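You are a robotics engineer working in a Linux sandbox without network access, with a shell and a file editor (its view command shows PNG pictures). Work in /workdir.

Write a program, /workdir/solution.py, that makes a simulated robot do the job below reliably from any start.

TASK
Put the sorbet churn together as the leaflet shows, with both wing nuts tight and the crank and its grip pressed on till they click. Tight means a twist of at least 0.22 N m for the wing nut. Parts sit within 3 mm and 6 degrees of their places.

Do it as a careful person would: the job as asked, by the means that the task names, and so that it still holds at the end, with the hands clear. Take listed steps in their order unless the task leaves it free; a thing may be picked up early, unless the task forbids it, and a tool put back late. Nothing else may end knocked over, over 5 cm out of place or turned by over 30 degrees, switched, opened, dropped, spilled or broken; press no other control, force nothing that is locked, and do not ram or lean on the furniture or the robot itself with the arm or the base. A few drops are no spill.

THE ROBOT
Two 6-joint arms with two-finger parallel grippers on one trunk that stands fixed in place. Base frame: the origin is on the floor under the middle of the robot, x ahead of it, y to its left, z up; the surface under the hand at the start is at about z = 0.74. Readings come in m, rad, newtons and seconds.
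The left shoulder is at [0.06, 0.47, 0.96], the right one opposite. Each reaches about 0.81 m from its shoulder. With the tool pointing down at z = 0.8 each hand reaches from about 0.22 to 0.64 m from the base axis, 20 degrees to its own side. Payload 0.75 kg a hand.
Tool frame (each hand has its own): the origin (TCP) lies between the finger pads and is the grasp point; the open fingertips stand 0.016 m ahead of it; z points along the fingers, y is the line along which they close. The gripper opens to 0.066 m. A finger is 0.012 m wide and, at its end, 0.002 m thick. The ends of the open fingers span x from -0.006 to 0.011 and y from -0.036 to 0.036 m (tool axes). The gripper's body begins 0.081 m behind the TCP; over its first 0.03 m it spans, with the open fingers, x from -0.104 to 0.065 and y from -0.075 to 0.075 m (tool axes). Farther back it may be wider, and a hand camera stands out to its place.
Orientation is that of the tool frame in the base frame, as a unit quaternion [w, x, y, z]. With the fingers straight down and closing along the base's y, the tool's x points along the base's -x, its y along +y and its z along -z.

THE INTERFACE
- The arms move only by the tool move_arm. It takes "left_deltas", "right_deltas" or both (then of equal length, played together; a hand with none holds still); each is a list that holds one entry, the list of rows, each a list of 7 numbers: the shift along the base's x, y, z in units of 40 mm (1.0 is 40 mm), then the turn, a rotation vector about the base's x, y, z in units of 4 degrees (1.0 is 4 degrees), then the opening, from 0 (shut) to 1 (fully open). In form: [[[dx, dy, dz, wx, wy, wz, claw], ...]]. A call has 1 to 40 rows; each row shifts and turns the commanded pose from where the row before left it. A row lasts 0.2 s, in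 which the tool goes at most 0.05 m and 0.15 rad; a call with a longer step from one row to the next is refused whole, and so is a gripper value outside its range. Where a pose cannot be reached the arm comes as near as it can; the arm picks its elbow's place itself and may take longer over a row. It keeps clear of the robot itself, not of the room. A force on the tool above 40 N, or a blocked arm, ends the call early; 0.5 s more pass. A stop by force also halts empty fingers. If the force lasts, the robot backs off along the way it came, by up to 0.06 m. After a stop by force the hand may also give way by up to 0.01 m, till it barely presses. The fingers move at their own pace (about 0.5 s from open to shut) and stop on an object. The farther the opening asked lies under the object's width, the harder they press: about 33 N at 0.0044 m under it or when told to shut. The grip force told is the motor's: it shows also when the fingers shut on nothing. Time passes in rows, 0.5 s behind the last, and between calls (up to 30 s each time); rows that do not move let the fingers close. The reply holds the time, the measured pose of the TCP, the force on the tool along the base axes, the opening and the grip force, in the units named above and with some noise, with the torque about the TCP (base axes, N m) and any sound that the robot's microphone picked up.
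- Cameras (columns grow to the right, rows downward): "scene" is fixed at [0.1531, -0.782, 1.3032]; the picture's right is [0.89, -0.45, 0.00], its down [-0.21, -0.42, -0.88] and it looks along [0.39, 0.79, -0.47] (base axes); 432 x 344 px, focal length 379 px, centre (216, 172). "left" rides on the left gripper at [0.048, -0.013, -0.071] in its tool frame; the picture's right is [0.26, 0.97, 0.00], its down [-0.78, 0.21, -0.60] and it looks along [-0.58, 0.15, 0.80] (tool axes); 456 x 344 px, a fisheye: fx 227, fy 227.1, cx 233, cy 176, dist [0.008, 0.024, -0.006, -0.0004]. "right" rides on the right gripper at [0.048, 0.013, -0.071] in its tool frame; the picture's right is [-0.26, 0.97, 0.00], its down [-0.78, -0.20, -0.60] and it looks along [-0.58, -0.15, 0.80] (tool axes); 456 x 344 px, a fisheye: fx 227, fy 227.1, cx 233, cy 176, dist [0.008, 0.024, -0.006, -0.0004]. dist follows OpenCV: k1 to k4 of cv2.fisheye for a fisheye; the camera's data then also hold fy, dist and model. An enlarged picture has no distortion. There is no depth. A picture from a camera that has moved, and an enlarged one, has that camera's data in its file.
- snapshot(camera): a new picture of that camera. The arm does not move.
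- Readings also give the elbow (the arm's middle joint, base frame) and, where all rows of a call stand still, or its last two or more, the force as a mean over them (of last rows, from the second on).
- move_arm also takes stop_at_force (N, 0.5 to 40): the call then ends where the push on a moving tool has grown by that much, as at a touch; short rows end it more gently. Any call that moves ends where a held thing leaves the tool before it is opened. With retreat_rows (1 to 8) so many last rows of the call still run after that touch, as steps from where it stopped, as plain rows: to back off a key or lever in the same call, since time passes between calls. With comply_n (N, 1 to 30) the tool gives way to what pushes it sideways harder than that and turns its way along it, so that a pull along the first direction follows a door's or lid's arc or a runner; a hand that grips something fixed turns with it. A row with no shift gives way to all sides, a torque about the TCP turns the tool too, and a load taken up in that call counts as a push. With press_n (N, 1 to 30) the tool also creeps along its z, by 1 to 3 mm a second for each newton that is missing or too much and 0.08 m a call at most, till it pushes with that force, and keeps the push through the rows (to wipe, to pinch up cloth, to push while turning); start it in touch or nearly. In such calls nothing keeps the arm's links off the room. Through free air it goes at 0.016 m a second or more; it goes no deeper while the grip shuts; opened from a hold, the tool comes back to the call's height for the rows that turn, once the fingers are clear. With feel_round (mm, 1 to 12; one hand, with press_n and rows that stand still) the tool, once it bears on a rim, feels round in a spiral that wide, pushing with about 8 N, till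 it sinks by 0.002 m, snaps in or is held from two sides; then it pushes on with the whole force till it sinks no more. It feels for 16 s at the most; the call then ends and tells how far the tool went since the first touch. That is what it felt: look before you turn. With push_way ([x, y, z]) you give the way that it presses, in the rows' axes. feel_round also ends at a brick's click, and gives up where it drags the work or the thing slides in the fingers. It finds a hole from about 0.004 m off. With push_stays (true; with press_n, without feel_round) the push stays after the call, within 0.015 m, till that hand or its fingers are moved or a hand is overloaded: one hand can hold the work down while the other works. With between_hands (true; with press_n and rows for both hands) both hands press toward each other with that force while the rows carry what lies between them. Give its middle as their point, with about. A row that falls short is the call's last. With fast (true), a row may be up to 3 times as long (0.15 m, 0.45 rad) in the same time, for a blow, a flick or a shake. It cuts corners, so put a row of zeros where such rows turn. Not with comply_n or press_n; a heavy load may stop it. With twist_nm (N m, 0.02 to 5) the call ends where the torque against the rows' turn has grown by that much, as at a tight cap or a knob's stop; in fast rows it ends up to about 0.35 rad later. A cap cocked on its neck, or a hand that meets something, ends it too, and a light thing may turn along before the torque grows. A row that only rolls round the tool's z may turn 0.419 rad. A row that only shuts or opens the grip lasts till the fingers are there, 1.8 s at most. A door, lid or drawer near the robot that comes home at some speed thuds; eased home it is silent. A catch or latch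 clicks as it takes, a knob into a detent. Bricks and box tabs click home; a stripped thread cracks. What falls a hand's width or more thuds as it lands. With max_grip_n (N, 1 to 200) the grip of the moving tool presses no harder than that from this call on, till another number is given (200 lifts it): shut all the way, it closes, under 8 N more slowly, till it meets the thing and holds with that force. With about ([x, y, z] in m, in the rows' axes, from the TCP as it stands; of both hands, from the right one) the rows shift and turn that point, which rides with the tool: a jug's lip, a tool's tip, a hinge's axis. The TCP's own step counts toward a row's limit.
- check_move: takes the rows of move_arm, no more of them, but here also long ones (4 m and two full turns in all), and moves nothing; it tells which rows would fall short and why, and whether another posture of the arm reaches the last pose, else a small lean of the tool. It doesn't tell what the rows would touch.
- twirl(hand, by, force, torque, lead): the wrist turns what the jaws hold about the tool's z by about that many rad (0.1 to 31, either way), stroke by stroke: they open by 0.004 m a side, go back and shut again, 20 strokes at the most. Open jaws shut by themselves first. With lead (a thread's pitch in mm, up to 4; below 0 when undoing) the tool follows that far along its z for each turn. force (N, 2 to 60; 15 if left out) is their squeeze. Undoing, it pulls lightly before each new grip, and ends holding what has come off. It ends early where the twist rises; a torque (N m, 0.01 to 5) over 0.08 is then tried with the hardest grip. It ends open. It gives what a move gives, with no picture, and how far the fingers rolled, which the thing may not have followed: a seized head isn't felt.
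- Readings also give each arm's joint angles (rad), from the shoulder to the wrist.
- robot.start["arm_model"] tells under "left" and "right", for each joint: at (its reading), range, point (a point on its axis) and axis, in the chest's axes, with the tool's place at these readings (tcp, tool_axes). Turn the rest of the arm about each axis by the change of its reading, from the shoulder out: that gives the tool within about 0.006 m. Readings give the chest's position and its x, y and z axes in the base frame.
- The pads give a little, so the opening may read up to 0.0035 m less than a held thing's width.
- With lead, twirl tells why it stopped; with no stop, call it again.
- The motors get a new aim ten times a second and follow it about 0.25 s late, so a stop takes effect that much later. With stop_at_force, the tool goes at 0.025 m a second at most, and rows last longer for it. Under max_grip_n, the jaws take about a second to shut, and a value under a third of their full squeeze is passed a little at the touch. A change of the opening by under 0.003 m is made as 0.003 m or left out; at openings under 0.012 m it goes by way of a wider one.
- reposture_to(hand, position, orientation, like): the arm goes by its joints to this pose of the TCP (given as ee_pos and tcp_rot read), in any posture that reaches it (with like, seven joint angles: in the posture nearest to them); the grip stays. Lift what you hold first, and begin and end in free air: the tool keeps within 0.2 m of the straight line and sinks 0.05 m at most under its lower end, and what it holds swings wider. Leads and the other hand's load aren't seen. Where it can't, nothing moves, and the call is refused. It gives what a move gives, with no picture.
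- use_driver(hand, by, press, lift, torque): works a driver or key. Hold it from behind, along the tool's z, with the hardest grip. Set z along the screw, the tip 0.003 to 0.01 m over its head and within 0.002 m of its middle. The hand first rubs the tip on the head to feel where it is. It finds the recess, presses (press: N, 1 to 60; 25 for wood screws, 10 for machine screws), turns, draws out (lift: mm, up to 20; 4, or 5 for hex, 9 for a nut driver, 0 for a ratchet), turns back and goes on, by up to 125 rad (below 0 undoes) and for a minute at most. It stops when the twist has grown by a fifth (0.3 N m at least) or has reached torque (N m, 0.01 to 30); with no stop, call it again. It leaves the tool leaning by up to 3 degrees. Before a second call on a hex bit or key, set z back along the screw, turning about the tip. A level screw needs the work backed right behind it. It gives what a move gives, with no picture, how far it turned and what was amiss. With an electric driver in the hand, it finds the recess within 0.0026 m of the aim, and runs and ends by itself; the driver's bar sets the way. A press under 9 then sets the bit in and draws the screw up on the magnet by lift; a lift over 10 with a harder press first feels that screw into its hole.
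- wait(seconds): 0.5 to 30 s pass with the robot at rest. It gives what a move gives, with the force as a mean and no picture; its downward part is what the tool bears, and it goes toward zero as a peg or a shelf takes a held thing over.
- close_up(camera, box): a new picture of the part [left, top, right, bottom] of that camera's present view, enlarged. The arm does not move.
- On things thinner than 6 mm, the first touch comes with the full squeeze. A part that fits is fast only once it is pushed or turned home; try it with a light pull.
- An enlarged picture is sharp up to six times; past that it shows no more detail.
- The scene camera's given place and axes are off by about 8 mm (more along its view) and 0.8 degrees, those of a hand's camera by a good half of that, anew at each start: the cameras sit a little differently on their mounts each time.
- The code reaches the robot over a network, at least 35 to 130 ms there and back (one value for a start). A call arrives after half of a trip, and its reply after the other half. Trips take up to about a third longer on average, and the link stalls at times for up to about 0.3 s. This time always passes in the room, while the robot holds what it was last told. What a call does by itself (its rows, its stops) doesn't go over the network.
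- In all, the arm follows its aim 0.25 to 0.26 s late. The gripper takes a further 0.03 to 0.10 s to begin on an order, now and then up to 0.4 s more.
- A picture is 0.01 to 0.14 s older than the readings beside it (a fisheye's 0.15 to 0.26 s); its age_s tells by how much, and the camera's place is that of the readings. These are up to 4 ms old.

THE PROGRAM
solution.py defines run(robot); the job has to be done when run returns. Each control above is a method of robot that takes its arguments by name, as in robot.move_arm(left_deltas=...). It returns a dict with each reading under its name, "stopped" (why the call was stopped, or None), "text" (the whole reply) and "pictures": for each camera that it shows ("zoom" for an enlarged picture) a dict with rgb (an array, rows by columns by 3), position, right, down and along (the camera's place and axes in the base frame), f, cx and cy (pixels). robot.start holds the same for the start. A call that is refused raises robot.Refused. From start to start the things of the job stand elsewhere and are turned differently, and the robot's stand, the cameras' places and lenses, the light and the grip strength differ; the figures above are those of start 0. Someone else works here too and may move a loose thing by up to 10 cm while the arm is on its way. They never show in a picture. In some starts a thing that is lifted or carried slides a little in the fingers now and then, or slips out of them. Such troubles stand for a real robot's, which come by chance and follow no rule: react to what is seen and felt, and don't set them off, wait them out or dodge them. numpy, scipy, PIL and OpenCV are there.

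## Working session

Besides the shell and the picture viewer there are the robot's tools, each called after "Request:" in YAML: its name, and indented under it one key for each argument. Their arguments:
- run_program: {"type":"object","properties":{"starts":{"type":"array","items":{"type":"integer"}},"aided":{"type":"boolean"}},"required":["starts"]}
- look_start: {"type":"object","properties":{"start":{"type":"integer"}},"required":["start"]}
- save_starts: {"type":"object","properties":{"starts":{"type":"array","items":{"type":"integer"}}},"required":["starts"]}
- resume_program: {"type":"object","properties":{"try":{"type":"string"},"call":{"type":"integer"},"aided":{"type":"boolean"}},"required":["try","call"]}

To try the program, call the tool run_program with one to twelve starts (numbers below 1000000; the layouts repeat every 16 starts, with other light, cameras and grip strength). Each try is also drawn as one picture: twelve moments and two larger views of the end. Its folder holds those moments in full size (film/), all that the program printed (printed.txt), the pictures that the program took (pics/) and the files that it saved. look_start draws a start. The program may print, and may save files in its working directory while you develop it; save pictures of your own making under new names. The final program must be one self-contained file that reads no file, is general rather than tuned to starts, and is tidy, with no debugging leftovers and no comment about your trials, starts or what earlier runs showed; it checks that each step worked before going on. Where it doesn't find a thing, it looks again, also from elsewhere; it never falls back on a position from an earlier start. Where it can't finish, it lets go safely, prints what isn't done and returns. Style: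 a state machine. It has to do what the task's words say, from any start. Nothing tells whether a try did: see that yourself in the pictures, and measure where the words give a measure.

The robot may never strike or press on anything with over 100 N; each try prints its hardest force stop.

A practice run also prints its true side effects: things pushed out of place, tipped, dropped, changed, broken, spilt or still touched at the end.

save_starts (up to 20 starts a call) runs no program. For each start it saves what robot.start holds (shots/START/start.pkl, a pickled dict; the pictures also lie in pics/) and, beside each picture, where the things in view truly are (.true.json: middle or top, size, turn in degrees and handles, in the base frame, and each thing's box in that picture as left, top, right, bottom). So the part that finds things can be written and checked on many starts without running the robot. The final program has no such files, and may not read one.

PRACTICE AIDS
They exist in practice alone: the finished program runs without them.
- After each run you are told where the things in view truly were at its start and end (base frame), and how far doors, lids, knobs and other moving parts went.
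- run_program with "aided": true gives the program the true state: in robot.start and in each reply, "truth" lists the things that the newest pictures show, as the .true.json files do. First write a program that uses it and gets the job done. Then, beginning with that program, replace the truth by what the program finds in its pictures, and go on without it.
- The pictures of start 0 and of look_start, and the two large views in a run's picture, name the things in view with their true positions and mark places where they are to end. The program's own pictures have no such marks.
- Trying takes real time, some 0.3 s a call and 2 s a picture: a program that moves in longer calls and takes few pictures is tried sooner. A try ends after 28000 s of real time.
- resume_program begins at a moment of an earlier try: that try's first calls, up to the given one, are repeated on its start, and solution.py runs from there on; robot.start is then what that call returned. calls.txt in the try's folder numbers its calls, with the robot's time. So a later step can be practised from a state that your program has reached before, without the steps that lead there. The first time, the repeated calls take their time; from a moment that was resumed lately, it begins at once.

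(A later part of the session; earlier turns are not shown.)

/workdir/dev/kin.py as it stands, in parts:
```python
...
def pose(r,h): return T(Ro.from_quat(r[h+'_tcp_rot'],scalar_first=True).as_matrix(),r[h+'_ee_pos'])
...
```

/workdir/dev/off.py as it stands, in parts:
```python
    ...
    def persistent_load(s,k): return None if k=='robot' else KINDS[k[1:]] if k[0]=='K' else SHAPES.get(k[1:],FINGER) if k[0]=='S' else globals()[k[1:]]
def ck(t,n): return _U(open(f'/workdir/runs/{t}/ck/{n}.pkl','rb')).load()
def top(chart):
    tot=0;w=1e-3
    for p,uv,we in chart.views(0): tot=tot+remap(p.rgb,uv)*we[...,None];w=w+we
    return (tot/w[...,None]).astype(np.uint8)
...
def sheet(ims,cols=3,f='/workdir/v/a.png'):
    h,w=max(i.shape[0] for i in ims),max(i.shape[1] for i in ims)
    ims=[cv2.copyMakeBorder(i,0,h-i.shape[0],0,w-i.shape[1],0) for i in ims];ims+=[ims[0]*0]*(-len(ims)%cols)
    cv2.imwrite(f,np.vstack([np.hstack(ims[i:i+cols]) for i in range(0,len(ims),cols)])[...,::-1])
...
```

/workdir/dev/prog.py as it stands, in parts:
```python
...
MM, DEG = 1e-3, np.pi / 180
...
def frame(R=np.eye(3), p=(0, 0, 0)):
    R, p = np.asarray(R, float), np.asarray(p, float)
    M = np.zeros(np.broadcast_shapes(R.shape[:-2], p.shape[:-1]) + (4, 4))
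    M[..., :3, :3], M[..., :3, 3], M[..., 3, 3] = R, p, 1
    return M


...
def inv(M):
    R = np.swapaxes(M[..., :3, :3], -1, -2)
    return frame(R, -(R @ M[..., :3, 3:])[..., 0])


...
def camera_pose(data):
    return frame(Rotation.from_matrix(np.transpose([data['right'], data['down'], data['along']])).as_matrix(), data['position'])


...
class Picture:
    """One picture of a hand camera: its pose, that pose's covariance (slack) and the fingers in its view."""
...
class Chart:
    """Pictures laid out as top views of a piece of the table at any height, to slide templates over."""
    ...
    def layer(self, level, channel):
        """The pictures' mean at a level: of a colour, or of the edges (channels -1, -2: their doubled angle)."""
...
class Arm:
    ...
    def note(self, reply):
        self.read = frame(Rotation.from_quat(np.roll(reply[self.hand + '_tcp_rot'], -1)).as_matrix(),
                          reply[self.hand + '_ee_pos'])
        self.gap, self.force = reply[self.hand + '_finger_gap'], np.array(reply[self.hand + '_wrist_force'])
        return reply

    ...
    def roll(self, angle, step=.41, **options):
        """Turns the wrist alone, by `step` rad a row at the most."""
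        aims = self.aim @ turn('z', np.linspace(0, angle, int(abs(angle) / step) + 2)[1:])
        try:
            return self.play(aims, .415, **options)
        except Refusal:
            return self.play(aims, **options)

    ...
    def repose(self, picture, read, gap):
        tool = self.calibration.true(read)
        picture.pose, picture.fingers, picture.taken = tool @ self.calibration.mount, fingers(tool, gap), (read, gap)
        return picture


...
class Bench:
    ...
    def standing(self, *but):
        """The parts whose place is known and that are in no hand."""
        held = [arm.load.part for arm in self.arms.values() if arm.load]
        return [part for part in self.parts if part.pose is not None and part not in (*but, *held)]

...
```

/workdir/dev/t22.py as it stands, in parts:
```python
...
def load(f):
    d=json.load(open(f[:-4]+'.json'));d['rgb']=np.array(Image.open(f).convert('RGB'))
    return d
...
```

```bash
cd /workdir; sed -n '/^class Chart/,/^class Calibration/p' src/c_vision.py; cat > /tmp/a.py <<'E'
exec(open('/workdir/dev/off.py').read())
import glob,re
for d in sorted(glob.glob('runs/04[02]_*')):
    ns=sorted(int(f[:-4]) for f in os.listdir(d+'/ck'))
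    try: b=ck(d[5:],ns[1]).churn
    except Exception as e: print(d,e);continue
    f=np.concatenate([p.skin for p in b.standing()]);print(d,'front',round(b.front*1e3),'parts',round(f[:,0].min()*1e3),round(f[:,0].max()*1e3),'tub',b.tub.pose[:2,3]/MM)
E
python3 /tmp/a.py
```

```text
class Chart:
    """Pictures laid out as top views of a piece of the table at any height, to slide templates over."""
    STEP, LEVEL, COARSE = 2 * MM, 6 * MM, 4

    def __init__(self, pictures, low, high):
        self.pictures, self.layers, self.looks = pictures, {}, {}
        self.low = np.array(low, float)
        self.cells = np.ceil((high - self.low) / self.STEP / self.COARSE).astype(int) * self.COARSE
        axes = [self.low[k] + self.STEP * (np.arange(0, self.cells[k], self.COARSE) + (self.COARSE - 1) / 2) for k in range(2)]
        self.grid = np.stack(np.meshgrid(*axes, [TABLE], indexing='ij'), -1).reshape(len(axes[0]), -1, 3)

    def views(self, level):
        """Each picture with the pixels of the cells at a level, and how much it counts there."""
        points = self.grid + UP * level * self.LEVEL
        if level not in self.looks:
            self.looks[level] = [p.shows(points.reshape(-1, 3)).reshape(points.shape[:2]) for p in self.pictures]
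        for picture, shown in zip(self.pictures, self.looks[level]):
            if shown.any():
                steep = np.maximum(unit(picture.eye - points)[..., 2], 0) ** 2
                weight = cv2.erode(np.float32(shown * steep), np.ones((2, 2)))
                yield picture, *(cv2.resize(np.float32(a), self.cells[::-1]) for a in (picture.project(points), weight))

    def layer(self, level, channel):
        """The pictures' mean at a level: of a colour, or of the edges (channels -1, -2: their doubled angle)."""
        if (level, channel) not in self.layers:
            channels = (channel,) if channel >= 0 else (-1, -2)
            total, weights = np.zeros((len(channels), *self.cells), np.float32), np.full(self.cells, .05, np.float32)
            for picture, uv, weight in self.views(level):
                if channel >= 0:
                    total += weight * remap(np.float32(picture.colours[channel]), uv)
                else:
                    view = cv2.GaussianBlur(remap(picture.smooth, uv), (0, 0), .6)
                    gx, gy = (cv2.Sobel(view, -1, k, 1 - k) / 8 for k in range(2))
                    xx, yy, xy = (cv2.transform(a * b, np.ones((1, 3))) for a, b in ((gx, gx), (gy, gy), (gx, gy)))
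                    total += np.array([xx - yy, 2 * xy]) * weight / (xx + yy + 40)
                weights += weight
            for c, values in zip(channels, total / weights):
                self.layers[level, c] = values
        return self.layers[level, channel]

    def template(self, shape, rest):
        """Points of a resting shape that show from above: level edges with their normals, and colours."""
        eye = move(inv(rest), UP * 9)
        own, direction, _, _ = shape.edges(eye)
        points, direction = move(rest, own), direction @ rest[:3, :3].T
        k = np.flatnonzero((shape.strike(eye, own)[0] == 1) & (abs(direction[:, 2]) < .5))
        k = k[np.argsort(-points[k, 2].round(3), kind='stable')]
        angle = heading(direction) + np.pi / 2
        cells = np.c_[points[k, :2] // (1.2 * self.STEP), np.round(2 * angle[k] / np.pi) % 2]
        k = np.sort(k[np.unique(cells, axis=0, return_index=True)[1]])
        k = k[::1 + len(k) // 90]
        tops, colours = shape.from_above(rest, shape.radius / 14)
        bright = np.flatnonzero(colours < COLOURS.index('metal'))
        bright = bright[::1 + len(bright) // 40]
        return points[k], angle[k], tops[bright], colours[bright]

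    def match(self, cells, yaw, edges, normals, tops, colours):
        """How well a template, turned by yaw, fits at each of the cells (flat indices)."""
        def under(points):
            steps = (move(turn('z', yaw), points) / (self.STEP, self.STEP, self.LEVEL)).round().astype(int)
            return [(level, cells + (i * self.cells[1] + j)) for i, j, level in steps]

        score = sum(np.float32(w) * self.layer(level, channel).take(at, mode='clip')
                    for (level, at), a in zip(under(edges), 2 * (normals + yaw))
                    for channel, w in ((-1, np.cos(a)), (-2, np.sin(a)))) / len(edges)
        if len(tops):
            shares = (self.layer(level, c).take(at, mode='clip') for (level, at), c in zip(under(tops), colours))
            score = (score + .2) * (.2 + .8 * sum(shares) / len(tops))
        return score

    def places(self):
        return self.low + self.STEP * np.moveaxis(np.indices(self.cells), 0, -1)

    def find(self, shape, rest, yaws, count, allowed=True):
        """The best places of a resting shape, as (score, pose)."""
        template = self.template(shape, rest)
        sparse = [column[::1 + len(column) // n] for column, n in zip(template, (14, 14, 8, 8))]
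        lattice = np.flatnonzero((np.indices(self.cells) % 2 == 0).all(0) & allowed)
        around = (np.arange(-1, 2)[:, None] * self.cells[1] + np.arange(-1, 2)).ravel()
        best, turned, found = np.full(self.cells, -9, np.float32), np.zeros(self.cells, np.float32), []
        for yaw in yaws if len(lattice) else ():
            likely = lattice[np.argsort(-self.match(lattice, yaw, *sparse))[:600]]
            cells = np.unique(likely[:, None] + around).clip(0, best.size - 1)
            score = self.match(cells, yaw, *template)
            better = score > best.flat[cells]
            best.flat[cells[better]], turned.flat[cells[better]] = score[better], yaw
        while len(found) < count and best.max() > 0:
            cell = np.unravel_index(best.argmax(), best.shape)
            found.append((best[cell], shift(*self.low + self.STEP * np.array(cell), TABLE) @ turn('z', turned[cell]) @ rest))
            cv2.circle(best, (int(cell[1]), int(cell[0])), int(min(.6 * shape.radius, .025) / self.STEP), -9, -1)
        return found

    def front(self, nearest):
        """Where the table begins: the last long straight edge before the nearest thing that stands on it."""
        x, y = np.moveaxis(self.places(), -1, 0)
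        strength = self.layer(0, -1)[:, abs(y[0]) < .45].mean(1) * (x[:, 0] < nearest) * (x[:, 0] > nearest - .09)
        edges = x[strength > max(.15, .7 * strength.max()), 0]
        return edges.max() if len(edges) else nearest

    def bare(self):
        """The cells where the pictures show the table itself."""
        votes = np.zeros(self.cells, np.float32)
        for picture, uv, weight in self.views(0):
            colour = cv2.blur(remap(picture.rgb, uv), (3, 3)).astype(np.float32)
            bright = colour.mean(2) + 1
            tint = colour / bright[..., None] - TABLE_TINT
            like = (norm(tint) < .11) & (tint[..., 1] - tint[..., 0] > -.065) & (bright > 60)
            votes += weight * np.where(like, 1, -.25)
        return cv2.medianBlur(np.uint8(votes > .05), 7) > 0


# ------------------------------------------------------------------------------------------------- calibration

class Calibration:
runs/040_start0 front 332 parts 368 707 tub [606.2  56.5]
runs/040_start1 front 324 parts 371 721 tub [606.4  95.9]
runs/040_start10 front 280 parts 295 699 tub [573.7 -39.1]
runs/040_start13 front 282 parts 316 664 tub [537.6 152.4]
runs/040_start2 front 230 parts 247 629 tub [516.   64.8]
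runs/040_start3 front 180 parts 473 668 tub [570.1 -48.6]
runs/040_start4 front 224 parts 249 638 tub [489.  63.]
runs/040_start5 front 336 parts 368 794 tub [615.9  36.5]
runs/040_start6 front 230 parts 254 618 tub [495.2  37.1]
runs/040_start7 front 244 parts 259 640 tub [514.8 -80.2]
runs/042_start17 front 326 parts 372 722 tub [607.   95.7]
runs/042_start19 front 278 parts 312 731 tub [564.  -30.2]
runs/042_start20 front 224 parts 248 638 tub [488.2  62.6]
runs/042_start21 front 338 parts 369 796 tub [616.1  37.8]
runs/042_start24 front 170 parts 226 617 tub [484.9   6.1]
runs/042_start25 front 232 parts 249 613 tub [500.  108.2]
runs/042_start26 front 280 parts 294 698 tub [572.7 -39.8]
runs/042_start27 front 280 parts 294 674 tub [547.8 -50.3]
runs/042_start28 front 186 parts 232 568 tub [450.   66.1]
runs/042_start29 front 282 parts 316 664 tub [537.7 151.8]
runs/042_start30 front 184 parts 204 577 tub [465.9  29.9]
runs/042_start31 front 178 parts 196 583 tub [457.9 -52. ]
```

```bash
cd /workdir; grep -n "== pick\|TROUBLE" runs/042_start24/log.txt | head -12 | cut -c1-150; ls runs/042_start24/pics | sed -n '1,200p' | grep png | sed -n '14,40p' | tr '\n' ' '; python3 - <<'E'
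import cv2,glob,numpy as np
fs=sorted(glob.glob('/workdir/runs/042_start24/pics/*right.png'))+sorted(glob.glob('/workdir/runs/042_start24/pics/*left.png'))
print([f.split('/')[-1] for f in fs])
E
```

```text
287:== pick can right cost3.0 lean0/0 [ 271.3 -181. ]->[ 290. -278.] #117 cpu48
317:== pick pack right cost2.8 lean0/0 [284.1 -46.8]->[ 429.9 -467.6] #138 cpu53
349:== pick pack left cost3.1 lean0/0 [291.5  58. ]->[214.7  74. ] #160 cpu57
377:  TROUBLE set_down the pack is not where it was
593:  TROUBLE recover the pack is not to be found
714:  TROUBLE choose the pack is not to be found
825:  TROUBLE choose the pack is not to be found
946:  TROUBLE choose the pack is not to be found
1062:  TROUBLE choose the pack is not to be found
1183:  TROUBLE choose the pack is not to be found
1299:  TROUBLE choose the pack is not to be found
029_right.png 030_zoom.png 034_right.png 035_right.png 039_right.png 040_zoom.png 044_right.png 047_right.png 051_right.png 054_right.png 058_right.png 061_right.png 065_right.png 068_right.png 074_left.png 075_zoom.png 079_left.png 080_zoom.png 084_left.png 085_left.png 089_left.png 090_zoom.png 093_left.png 094_zoom.png 099_left.png 100_zoom.png 103_left.png ['000_right.png', '005_right.png', '010_right.png', '015_right.png', '019_right.png', '024_right.png', '029_right.png', '034_right.png', '035_right.png', '039_right.png', '044_right.png', '047_right.png', '051_right.png', '054_right.png', '058_right.png', '061_right.png', '065_right.png', '068_right.png', '238_right.png', '241_right.png', '244_right.png', '247_right.png', '251_right.png', '254_right.png', '257_right.png', '260_right.png', '279_right.png', '282_right.png', '285_right.png', '288_right.png', '291_right.png', '295_right.png', '298_right.png', '301_right.png', '320_right.png',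 '323_right.png', '326_right.png', '329_right.png', '332_right.png', '335_right.png', '339_right.png', '342_right.png', '360_right.png', '363_right.png', '366_right.png', '369_right.png', '372_right.png', '375_right.png', '378_right.png', '382_right.png', '400_right.png', '403_right.png', '406_right.png', '409_right.png', '412_right.png', '415_right.png', '418_right.png', '421_right.png', '440_right.png', '443_right.png', '446_right.png', '449_right.png', '452_right.png', '455_right.png', '458_right.png', '461_right.png', '480_right.png', '483_right.png', '486_right.png', '489_right.png', '492_right.png', '495_right.png', '498_right.png', '501_right.png', '519_right.png', '522_right.png', '525_right.png', '529_right.png', '532_right.png', '535_right.png', '538_right.png', '541_right.png', '559_right.png', '562_right.png', '565_right.png', '568_right.png', '571_right.png', '574_right.png', '577_right.png', '580_right.png', '598_right.png', '601_right.png', '604_right.png', '607_right.png', '610_right.png', '613_right.png', '616_right.png', '620_right.png', '637_right.png', '640_right.png', '644_right.png', '647_right.png', '650_right.png', '653_right.png', '656_right.png', '659_right.png', '677_right.png', '680_right.png', '683_right.png', '686_right.png', '689_right.png', '692_right.png', '695_right.png', '698_right.png', '716_right.png', '719_right.png', '722_right.png', '725_right.png', '728_right.png', '731_right.png', '734_right.png', '737_right.png', '755_right.png', '758_right.png', '761_right.png', '764_right.png', '767_right.png', '770_right.png', '773_right.png', '776_right.png', '000_left.png', '074_left.png', '079_left.png', '084_left.png', '085_left.png', '089_left.png', '093_left.png', '099_left.png', '103_left.png', '104_left.png', '108_left.png', '111_left.png',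 '115_left.png', '118_left.png', '217_left.png', '220_left.png', '223_left.png', '227_left.png', '230_left.png', '233_left.png', '265_left.png', '268_left.png', '271_left.png', '274_left.png', '305_left.png', '308_left.png', '312_left.png', '315_left.png', '346_left.png', '349_left.png', '352_left.png', '355_left.png', '386_left.png', '389_left.png', '392_left.png', '395_left.png', '426_left.png', '429_left.png', '432_left.png', '435_left.png', '466_left.png', '469_left.png', '472_left.png', '475_left.png', '505_left.png', '508_left.png', '512_left.png', '515_left.png', '545_left.png', '548_left.png', '551_left.png', '554_left.png', '584_left.png', '587_left.png', '590_left.png', '594_left.png', '624_left.png', '627_left.png', '630_left.png', '633_left.png', '663_left.png', '666_left.png', '669_left.png', '672_left.png', '702_left.png', '705_left.png', '708_left.png', '711_left.png', '741_left.png', '744_left.png', '747_left.png', '750_left.png', '780_left.png', '783_left.png', '786_left.png', '789_left.png']
```

```bash
cd /workdir; cat > /tmp/a.py <<'E'
exec(open('/workdir/dev/off.py').read())
import glob,json
ims=[]
for t in ('042_start24','042_start28','042_start30','042_start31','042_start20','042_start25'):
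    ns=sorted(int(f[:-4]) for f in os.listdir(f'runs/{t}/ck'));b=ck(t,ns[1]).churn
    pics=[]
    for h,n in (('right',8),('left',4)):
        fs=[f for f in sorted(glob.glob(f'runs/{t}/pics/*{h}.png')) if int(f.split('/')[-1][:3])<=ns[1]+25]
        fs=[f for f in fs if not os.path.exists(f'runs/{t}/pics/{int(f.split("/")[-1][:3])+1:03d}_zoom.png')][1:]
        for f in fs[-n:] if h=='right' else fs[-n:]:
            d=json.load(open(f[:-4]+'.json'));d['rgb']=cv2.imread(f)[...,::-1].copy()
            if 'f' not in d: print(d.keys())
            a=b.arms[h];read=camera_pose(d)@inv(inv(frame())@a.calibration.nominal) if hasattr(a.calibration,'nominal') else None
            if read is None:
                m=inv(a.read*0+frame())
                s=pickle.load(open('shots/0/start.pkl','rb'))
                r0=frame(Rotation.from_quat(np.roll(s[h+'_tcp_rot'],-1)).as_matrix(),s[h+'_ee_pos'])
                read=camera_pose(d)@inv(inv(r0)@camera_pose(s['pictures'][h]))
            pics.append(a.repose(Picture(d,a.gain),read,.066))
    c=Chart(pics,(.1,-.6),(.42,.45));im=top(c)
    f=np.concatenate([p.skin for p in b.standing()])[:,0].min()
    im[int((b.front-.1)/.002),::6]=(255,0,0);im[int((f-.1)/.002),::6]=(255,255,0)
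    s=c.layer(0,-1)[:,75:-1].mean(1);print(t,round(b.front*1e3),round(f*1e3),[(100+2*i,round(float(v),2)) for i,v in enumerate(s) if v>.14 and 100+2*i<f*1e3])
    ims.append(im[::-1,::-1])
sheet(ims,2)
E
python3 /tmp/a.py
```

```text
042_start24 170 226 [(116, 0.15), (118, 0.15), (136, 0.15), (138, 0.19), (140, 0.22), (142, 0.2), (144, 0.19), (146, 0.23), (148, 0.23), (150, 0.19), (154, 0.17), (156, 0.22), (158, 0.23), (160, 0.2), (162, 0.22), (164, 0.24), (166, 0.3), (168, 0.31), (170, 0.26), (172, 0.15), (226, 0.21)]
042_start28 186 232 [(122, 0.17), (124, 0.18), (126, 0.19), (128, 0.18), (130, 0.14), (140, 0.17), (142, 0.19), (144, 0.22), (146, 0.24), (148, 0.24), (150, 0.2), (152, 0.14), (158, 0.16), (160, 0.22), (162, 0.3), (164, 0.38), (166, 0.44), (168, 0.37), (170, 0.28), (172, 0.18), (178, 0.19), (180, 0.34), (182, 0.45), (184, 0.46), (186, 0.39), (188, 0.26)]
042_start30 184 204 [(120, 0.15), (140, 0.17), (142, 0.21), (144, 0.21), (146, 0.21), (148, 0.17), (150, 0.14), (158, 0.18), (160, 0.23), (162, 0.22), (164, 0.2), (166, 0.18), (168, 0.17), (170, 0.15), (172, 0.15), (176, 0.37), (178, 0.52), (180, 0.56), (182, 0.48), (184, 0.3), (186, 0.15)]
042_start31 178 196 [(136, 0.19), (138, 0.22), (140, 0.29), (142, 0.35), (144, 0.34), (146, 0.33), (148, 0.31), (150, 0.28), (152, 0.2), (154, 0.17), (162, 0.14), (164, 0.15), (166, 0.16), (168, 0.17), (170, 0.22), (172, 0.35), (174, 0.44), (176, 0.45), (178, 0.35), (180, 0.21)]
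042_start20 224 248 [(132, 0.16), (134, 0.17), (136, 0.17), (138, 0.16), (140, 0.16), (142, 0.15), (144, 0.16), (146, 0.18), (148, 0.2), (150, 0.23), (152, 0.26), (154, 0.28), (156, 0.28), (158, 0.25), (160, 0.19), (214, 0.15), (216, 0.25), (218, 0.37), (220, 0.41), (222, 0.37), (224, 0.26), (226, 0.14)]
042_start25 232 249 [(140, 0.17), (142, 0.24), (144, 0.27), (146, 0.33), (148, 0.35), (150, 0.31), (152, 0.23), (158, 0.19), (160, 0.22), (162, 0.24), (164, 0.3), (166, 0.31), (168, 0.26), (170, 0.23), (172, 0.16), (226, 0.29), (228, 0.46), (230, 0.5), (232, 0.41), (234, 0.2)]
```

View /workdir/v/a.png

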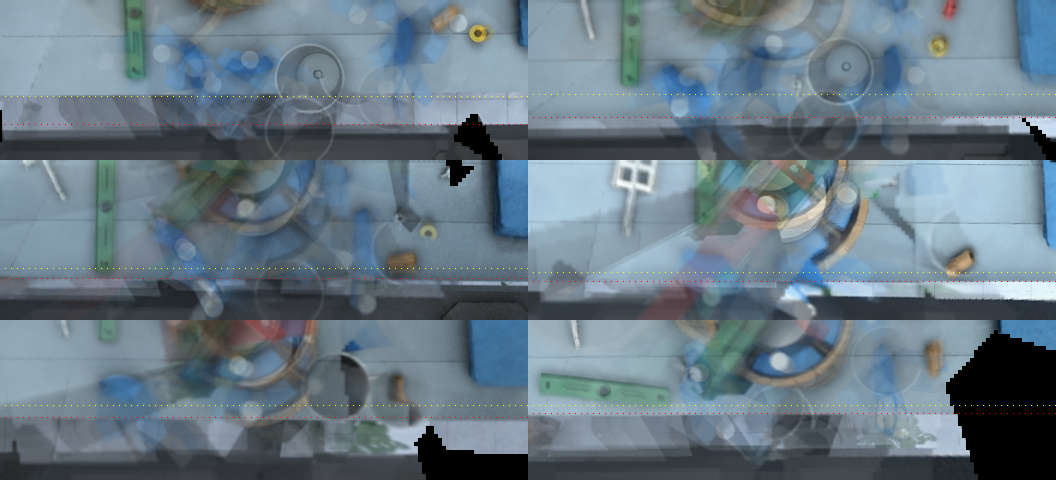

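```bash
cd /workdir; cat dev/ed.py; cat dev/sim.py; cat dev/simall.sh; cat src/b_shapes.py | sed -n '150,279p'
```

```text
def sub(f,a,b,n=1):
    f=f if '/' in f else [x for x in __import__('glob').glob('/workdir/src/*.py') if x.split('/')[-1][0]==f][0]
    s=open(f).read(); assert a in s,(f,a); open(f,'w').write(s.replace(a,b,n))
def between(f,a,b,new):
    f=[x for x in __import__('glob').glob('/workdir/src/*.py') if x.split('/')[-1][0]==f][0]
    s=open(f).read(); i=s.index(a); j=s.index(b,i+1) if b else len(s); open(f,'w').write(s[:i]+new+s[j:])
# planning-only simulation on the 16 layouts
exec(open('/workdir/dev/off.py').read())
import json,time,traceback
TN={'churn tub':'tub','churn can':'can','cold pack':'pack','dasher':'dasher','can lid':'lid','churn bridge':'bridge','brass bush':'bush','wing nut':'nut','crank':'crank','crank grip':'grip'}
def things(s):
    D={}
    for c in('scene','left','right'):
        for t in json.load(open(f'/workdir/shots/{s}/pics/000_{c}.true.json'))['things']: D[t['name']+str(t['centre'])]=t
    return list(D.values())
class Rb:
    def __init__(s,n): s.start=pickle.load(open(f'/workdir/shots/{n}/start.pkl','rb'))
def play(s,aims,**o): s.aim=aims[-1];s.read=aims[-1] if not s.load or s.load.part.name!='tub' else aims[-1]; s.gap=s.claw*OPEN if s.claw else s.want;s.force=np.zeros(3);return {'stopped':None,'text':''}
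Arm.play=play
Arm.follow=lambda s,path,speed,**o: s.play(s.reading(path[-1:]))
Arm.is_free=lambda s:None
Arm.spin=lambda s,a:None
_take=Handler.take
def take(s,arm,part,grasp,width): arm.want=width;_take(s,arm,part,grasp,width)
Handler.take=take
Handler.sight=lambda *a,**k:None
Handler.feel=lambda *a,**k:None
Churn.gauge_load=lambda *a,**k:True
def draw_(s,hand,grasp,poses):
    arm=s.use(hand);s.take(arm,s.tub,grasp,.011);arm.play(poses[-1:]@grasp);s.release(arm);s.tub.put(poses[-1]);s.aim(arm,s.tub.middle,.3,np.array([-.4,-.4*SIDE[hand],1]));LOG.append(f'draw{hand[0]}{len(poses)}e{inverse(hand,poses@grasp)[:,2].min():.2f}')
Handler.draw=draw_
def build(n,rng):
    job=Job(Rb(n));b=job.churn
    for t in things(n):
        nm=TN.get(t['name'])
        if not nm: continue
        K=KINDS[nm];y=t['yaw']*DEG;rest=K.usual[0]
        if nm=='crank': rest=K.usual[rng.integers(1,3)] if t['tilt']>45 else K.usual[0]
        if nm=='pack': y-=np.pi/2
        if nm=='dasher': y+=-np.pi/2-heading(rest[:,2])
        if nm in('grip','crank'): y=rng.uniform(0,7)
        P=turn('z',y)@rest;m=move(P,K.shape.middle);P=shift(t['centre'][0]-m[0],t['centre'][1]-m[1],TABLE)@P
        [p for p in b.named(nm) if p.pose is None][0].put(P)
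    fp=np.concatenate([p.skin for p in b.standing()]);b.front=min(fp[:,0].min()-.02,.335);x,y=np.moveaxis(Room.PLACES,-1,0)
    far=max(fp[fp[:,1]<-.03,0].max()+.02,b.front+.42)
    un=np.uint8(((abs(x-b.front-.2)<.115)&(abs(y-min(-.555,fp[:,1].min()-.125))<.1))|((x>far)&(abs(y+.2)<.24))|(x>b.front+.56)|(y<-.72))
    b.ground=b.with_robot(TABLE-.002+un*np.minimum(.02+1.6*cv2.distanceTransform(un,cv2.DIST_L2,3)*Room.STEP,.27))
    b.bare=(un==0)&(x>b.front)&(y<fp[:,1].max()+.02)
    for p in b.missing(): p.fitted=True;p.put(shift(5,5,0))
    b.parts=[p for p in b.parts if not p.fitted]
    b.surveyed=True;job.state='choose';return job
def SQ(c,P): return min((frame(turn('z',heading(c.tub.pose[:,0])+a)[:3,:3],P[:3,3]) for a in both(np.pi/2)),key=lambda M:norm(move(M,(PIN,0,0))-SHOULDER['right']))
def let_go(s):
    arm=s.churn.arms[s.move.hand];s.churn.release(arm);s.move.part.put(s.move.pose);s.move.part.fitted=True;s.move.part.name=='crank' and s.move.part.put(SQ(s.churn,s.move.part.pose));return 'choose'
def ins(s):
    arm=s.churn.arms[s.move.hand];c=s.churn;s.move=s.move._replace(pose=c.choose_seat(arm));c.hover(arm,raised(s.move.pose@inv(arm.load.pose),SEATS[s.move.part.name].entry*MM+CLEAR));arm.line(s.move.pose@inv(arm.load.pose));return let_go(s)
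Job.insert=ins
if __name__=='__main__':
  for n in ([int(a) for a in sys.argv[1:]] or range(16)):
    job=build(n%16,np.random.default_rng(n));LOG=[];t=time.process_time()
    try:
        for _ in range(150):
            if job.state=='finish': break
            if job.state=='pick':
                m=job.move;LOG.append(f"{m.part.name[:2]}{m.hand[0].upper()}{slant(-(m.part.pose@m.grasp)[:3,2])/DEG:.0f}{'>' if m.is_goal else '_'}{slant(-(m.pose@m.grasp)[:3,2])/DEG:.0f}")
            job.state=getattr(job,job.state)()
    except Exception as e:
        LOG.append('!!'+job.state+' '+repr(e))
        if not isinstance(e,Trouble): traceback.print_exc()
    print(n,f'{time.process_time()-t:.0f}s',' '.join(LOG),flush=True)
cd /workdir; o=${1:-0}
(python3 dev/sim.py $(seq $o $((o+7))) > v/s1.txt 2>&1 &  python3 dev/sim.py $(seq $((o+8)) $((o+15))) > v/s2.txt 2>&1; wait); cat v/s1.txt v/s2.txt | cut -c1-330
                  ('wood', rod(97.4, 18.5, 36), inside), ('wood', rod(97.4, 105, 122), inside)]
                 + [('green', box((k * 97.6, k * 125.1), both(12.8), (100, 170))) for k in both(1)]
                 + [('metal', bore(3.7, 170, 198, k * STUD / MM)) for k in both(1)]
                 + [('wood', box((54.5, 85.5), both(2.9), (18, 120), turn('z', k * np.pi / 2))) for k in range(4)], 2 * MM)


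def pack_shape():
    facets = np.linspace(-36.1, 36.1, 9)
    body = hull([p for z in (0, 114.5) for p in ring(81.9, z, facets) + ring(55.3, z, both(36.1))], shift(-CAP))
    body.lines = [(a, b, normals) for a, b, normals in body.lines if min(a[0], b[0]) > .05 or a[1] * b[1] > 0]
    hollow = rod(55.3, 0, 114.5, -CAP / MM, (False, False))
    for z in (0, 114.5):
        arc = np.array(ring(55.3, z, facets)) * MM
        body.lines += [(a, b, SHARP) for a, b in zip(arc, arc[1:])]
    return Shape([('blue', body, hollow), ('pale', rod(10.1, 114.5, 148.2))])


def nut_shape():
    wing = ((6.8, 3.8), (20.5, 9), (20.5, 22), (6.8, 17.3))
    return Shape([('metal', rod(10, 0, 16.2), bore(4.2, 0, 16.2))]
                 + [('metal', hull([(k * x, y, z) for y in both(2.7) for x, z in wing])) for k in both(1)])


def grip_shape():
    levels = [ring(r, z, np.arange(22.5, 360, 45)) for r, z in ((12.2, 0), (12.2, 28), (14.5, 41), (13.4, 50), (6.8, 55))]
    stem, head = hull(sum(levels[:2], [])), hull(sum(levels[1:], []))
    for piece in (stem, head):
        piece.lines = [line for line in piece.lines if not np.allclose((line[0][2], line[1][2]), 28 * MM)]
    return Shape([('wood', stem, rod(4.2, 0, 28, rims=(True, False))), ('wood', head)])


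def dasher_shape():
    return Shape([('metal', rod(4.5, 0, 8)), ('metal', rod(6.85, 8, 181)), ('metal', box(both(4.2), both(4.2), (181, 197.5)))]
                 + [('pale', box((k * 29.5, k * 39.5), both(6), (12.5, 106))) for k in both(1)]
                 + [('pale', box(both(29.5), both(3.5), (z - 5.7, z + 5.7))) for z in (21, 60, 99)])


STUD, CAP, PIN, NECK = .112, .068, .072, .168
SHAPES = {
    'tub': tub_shape(), 'pack': pack_shape(), 'nut': nut_shape(), 'grip': grip_shape(), 'dasher': dasher_shape(),
    'can': Shape([('metal', rod(45, 0, 128), bore(42.2, 4, 128)), ('metal', bore(9.2, 4, 14), bore(6, 4, 14))]),
    'lid': Shape([('metal', rod(41, 0, 8, rims=(True, False)), rod(7.4, 0, 30, rims=(True, False))),
                  ('metal', rod(47, 8, 12), rod(7.4, 0, 30, rims=(False, False))),
                  ('metal', rod(15, 12, 30), bore(7.4, 0, 30))]),
    'bridge': Shape([('green', box(both(128), both(18), (0, 12)), rod(11, 0, 12),
                      *[rod(4.5, 0, 12, k * STUD / MM) for k in both(1)])]
                    + [('green', box((k * 34.5, k * 77.5), both(2.8), (12, 17.5))) for k in both(1)]),
    'bush': Shape([('yellow', rod(10, 0, 10, rims=(True, False)), rod(7.3, 0, 22, rims=(True, False))),
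                   ('yellow', rod(16, 10, 22), bore(7.3, 0, 22))]),
    'crank': Shape([('red', box(both(12.8), both(12.8), (0, 16.5)), box(both(5), both(5), (0, 16.5))),
                    ('red', box((12.8, 81.5), both(7.8), (0, 8.3))), ('metal', rod(3.85, 8.3, 35, PIN / MM))]),
}


def finger_shape():
    tip, neck, base, root = ([(x, y, z) for x in xs for y in ys] for xs, ys, z in (
        ((-5.2, 6), (1, 3.2), 17), ((-20, 21), (6.5, 22), -38), ((-28, 33), (8, 25), -53), ((-24, 26), (8, 25), -80)))
    return Shape([('dark', hull(tip + neck)), ('dark', hull(neck + base + root))], 7 * MM)


FINGER, OPEN = finger_shape(), .066
BODY = Shape([('dark', box(both(22), both(75), (-105, -78))), ('dark', box((38, 65), both(24), (-90, -64))),
              ('dark', box((-104, 40), both(32), (-235, -84)))], 20 * MM)


def fingers(tool, gap):
    """The two fingers of a tool as (shape, pose)."""
    return [(FINGER, tool @ np.diag([1., k, 1, 1]) @ shift(y=gap / 2)) for k in both(1)]


# ------------------------------------------------------------------------------------------------------- parts

def lying(shape, down):
    """The pose of a shape that rests, over the origin, on the face of its hull that is nearest to facing down."""
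    normals = ConvexHull(shape.points).equations[:, :3]
    normal = normals[(normals @ unit(np.array(down, float))).argmax()]
    pose = frame(Rotation.align_vectors([-UP], [normal])[0].as_matrix())
    points = move(pose, shape.points)
    return shift(*-(points.min(0) + points.max(0))[:2] / 2, -points[:, 2].min()) @ pose


def pinches(point, width, azimuths, leans, reach=6):
    """Grasps as (tool in the part's frame, width) that close level on a point (mm), from above or leaning.

    The point lies `reach` mm ahead of the TCP. At azimuth 0 the fingers close along the part's y.
    """
    return [(frame(p=np.array(point) * MM) @ turn('z', a * DEG) @ turn('y', -lean * DEG) @ DOWN @ shift(z=-reach * MM),
             width * MM) for a in azimuths for lean in leans]


class Kind:
    """What parts of one sort share: shape, turns about z that leave it alike, ways to rest and grasps.

    Rough grasps serve only to move it over the table. A part that swings is left to hang upright in the fingers.
    """

    def __init__(self, name, symmetry, usual, other, grasps, rough=(), swings=False):
        self.name, self.shape, self.swings = name, SHAPES[name], swings
        self.alike = turn('z', np.arange(symmetry) * 2 * np.pi / symmetry)
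        self.rests = [lying(self.shape, down) for down in usual + other]
        self.usual = self.rests[:len(usual)]
        self.grasps, self.widths = (np.array(column) for column in zip(*grasps, *rough))
        self.fitting = np.arange(len(self.grasps)) < len(grasps)

    def yaws(self, rest):
        """The turns on the table under which a resting part looks different."""
        period = 360 / len(self.alike) if abs(rest[2, 2]) > .99 else 360
        return np.arange(0, period, min(15, .3 / self.shape.radius) if period > 15 else 15) * DEG


FOOT, HEAD, LEANS = (0, 0, -1), (0, 0, 1), range(-35, 51, 5)
KINDS = {kind.name: kind for kind in (
    Kind('tub', 2, [FOOT], [], [(turn('z', a * DEG) @ grasp, width) for a in (-55, -40, -25, -11, 11, 25, 40, 55)
                                for grasp, width in pinches((0, 91, 130), 11, (0, 180), range(-30, 51, 10), 8)]),
    Kind('can', 24, [FOOT], [(1, 0, 0), HEAD], pinches((0, 43.6, 116), 3, (0, 180), LEANS)),
    Kind('pack', 1, [FOOT], [(1, 0, 0), (-1, 0, 0)], pinches((0, 0, 138), 20.5, range(0, 360, 15), range(-40, 51, 10), 11)),
    Kind('dasher', 2, [(0, 1, 0)], [], pinches((0, 0, NECK / MM), 13, (90,), range(-130, 131, 5), 13.5), swings=True),
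    Kind('lid', 24, [FOOT], [HEAD], pinches((0, 0, 22), 30, (0,), LEANS, 9)),
    Kind('bridge', 2, [FOOT], [HEAD, (0, 1, 0)],
         [g for x in (0, -12) for g in pinches((x, 0, 7), 36, (0,), LEANS[:-2], 12)]),
    Kind('bush', 24, [FOOT], [HEAD, (1, 0, -.5)], pinches((0, 0, 17), 32, (0,), LEANS, 12)),
    Kind('nut', 2, [FOOT], [(.4, 1, -.1), HEAD], pinches((0, 0, 11), 20, (0,), (0,), 10),
         pinches((0, 0, 10), 20, (0, -20, 20), LEANS, 10) + pinches((0, 0, 15), 41, (90,), LEANS, 10)),
    Kind('crank', 1, [FOOT, (0, 1, 0), (0, -1, 0)], [HEAD], pinches((0, 0, 8), 26, (0, 180), LEANS, 11),
         pinches((PIN / MM, 0, 25), 8, (90, 270), range(-135, 136, 5), 10)
         + [(shift(z=8.2 * MM) @ turn('x', a * np.pi / 2) @ turn('z', b) @ grasp, width) for a in both(1) for b in (0, np.pi)
            for grasp, width in pinches((0, 0, 0), 16.5, (0,), LEANS, 9)]),
    Kind('grip', 8, [(1, 0, -.05)], [FOOT], pinches((0, 0, 24), 22.5, (0,), range(-90, 91, 5), 9),
         [(shift(z=27.5 * MM) @ turn('x', np.pi / 2) @ turn('z', a) @ grasp, width) for a in (0, np.pi)
          for grasp, width in pinches((0, 0, 0), 55, (0,), range(-20, 25, 5), 11)]))}
```

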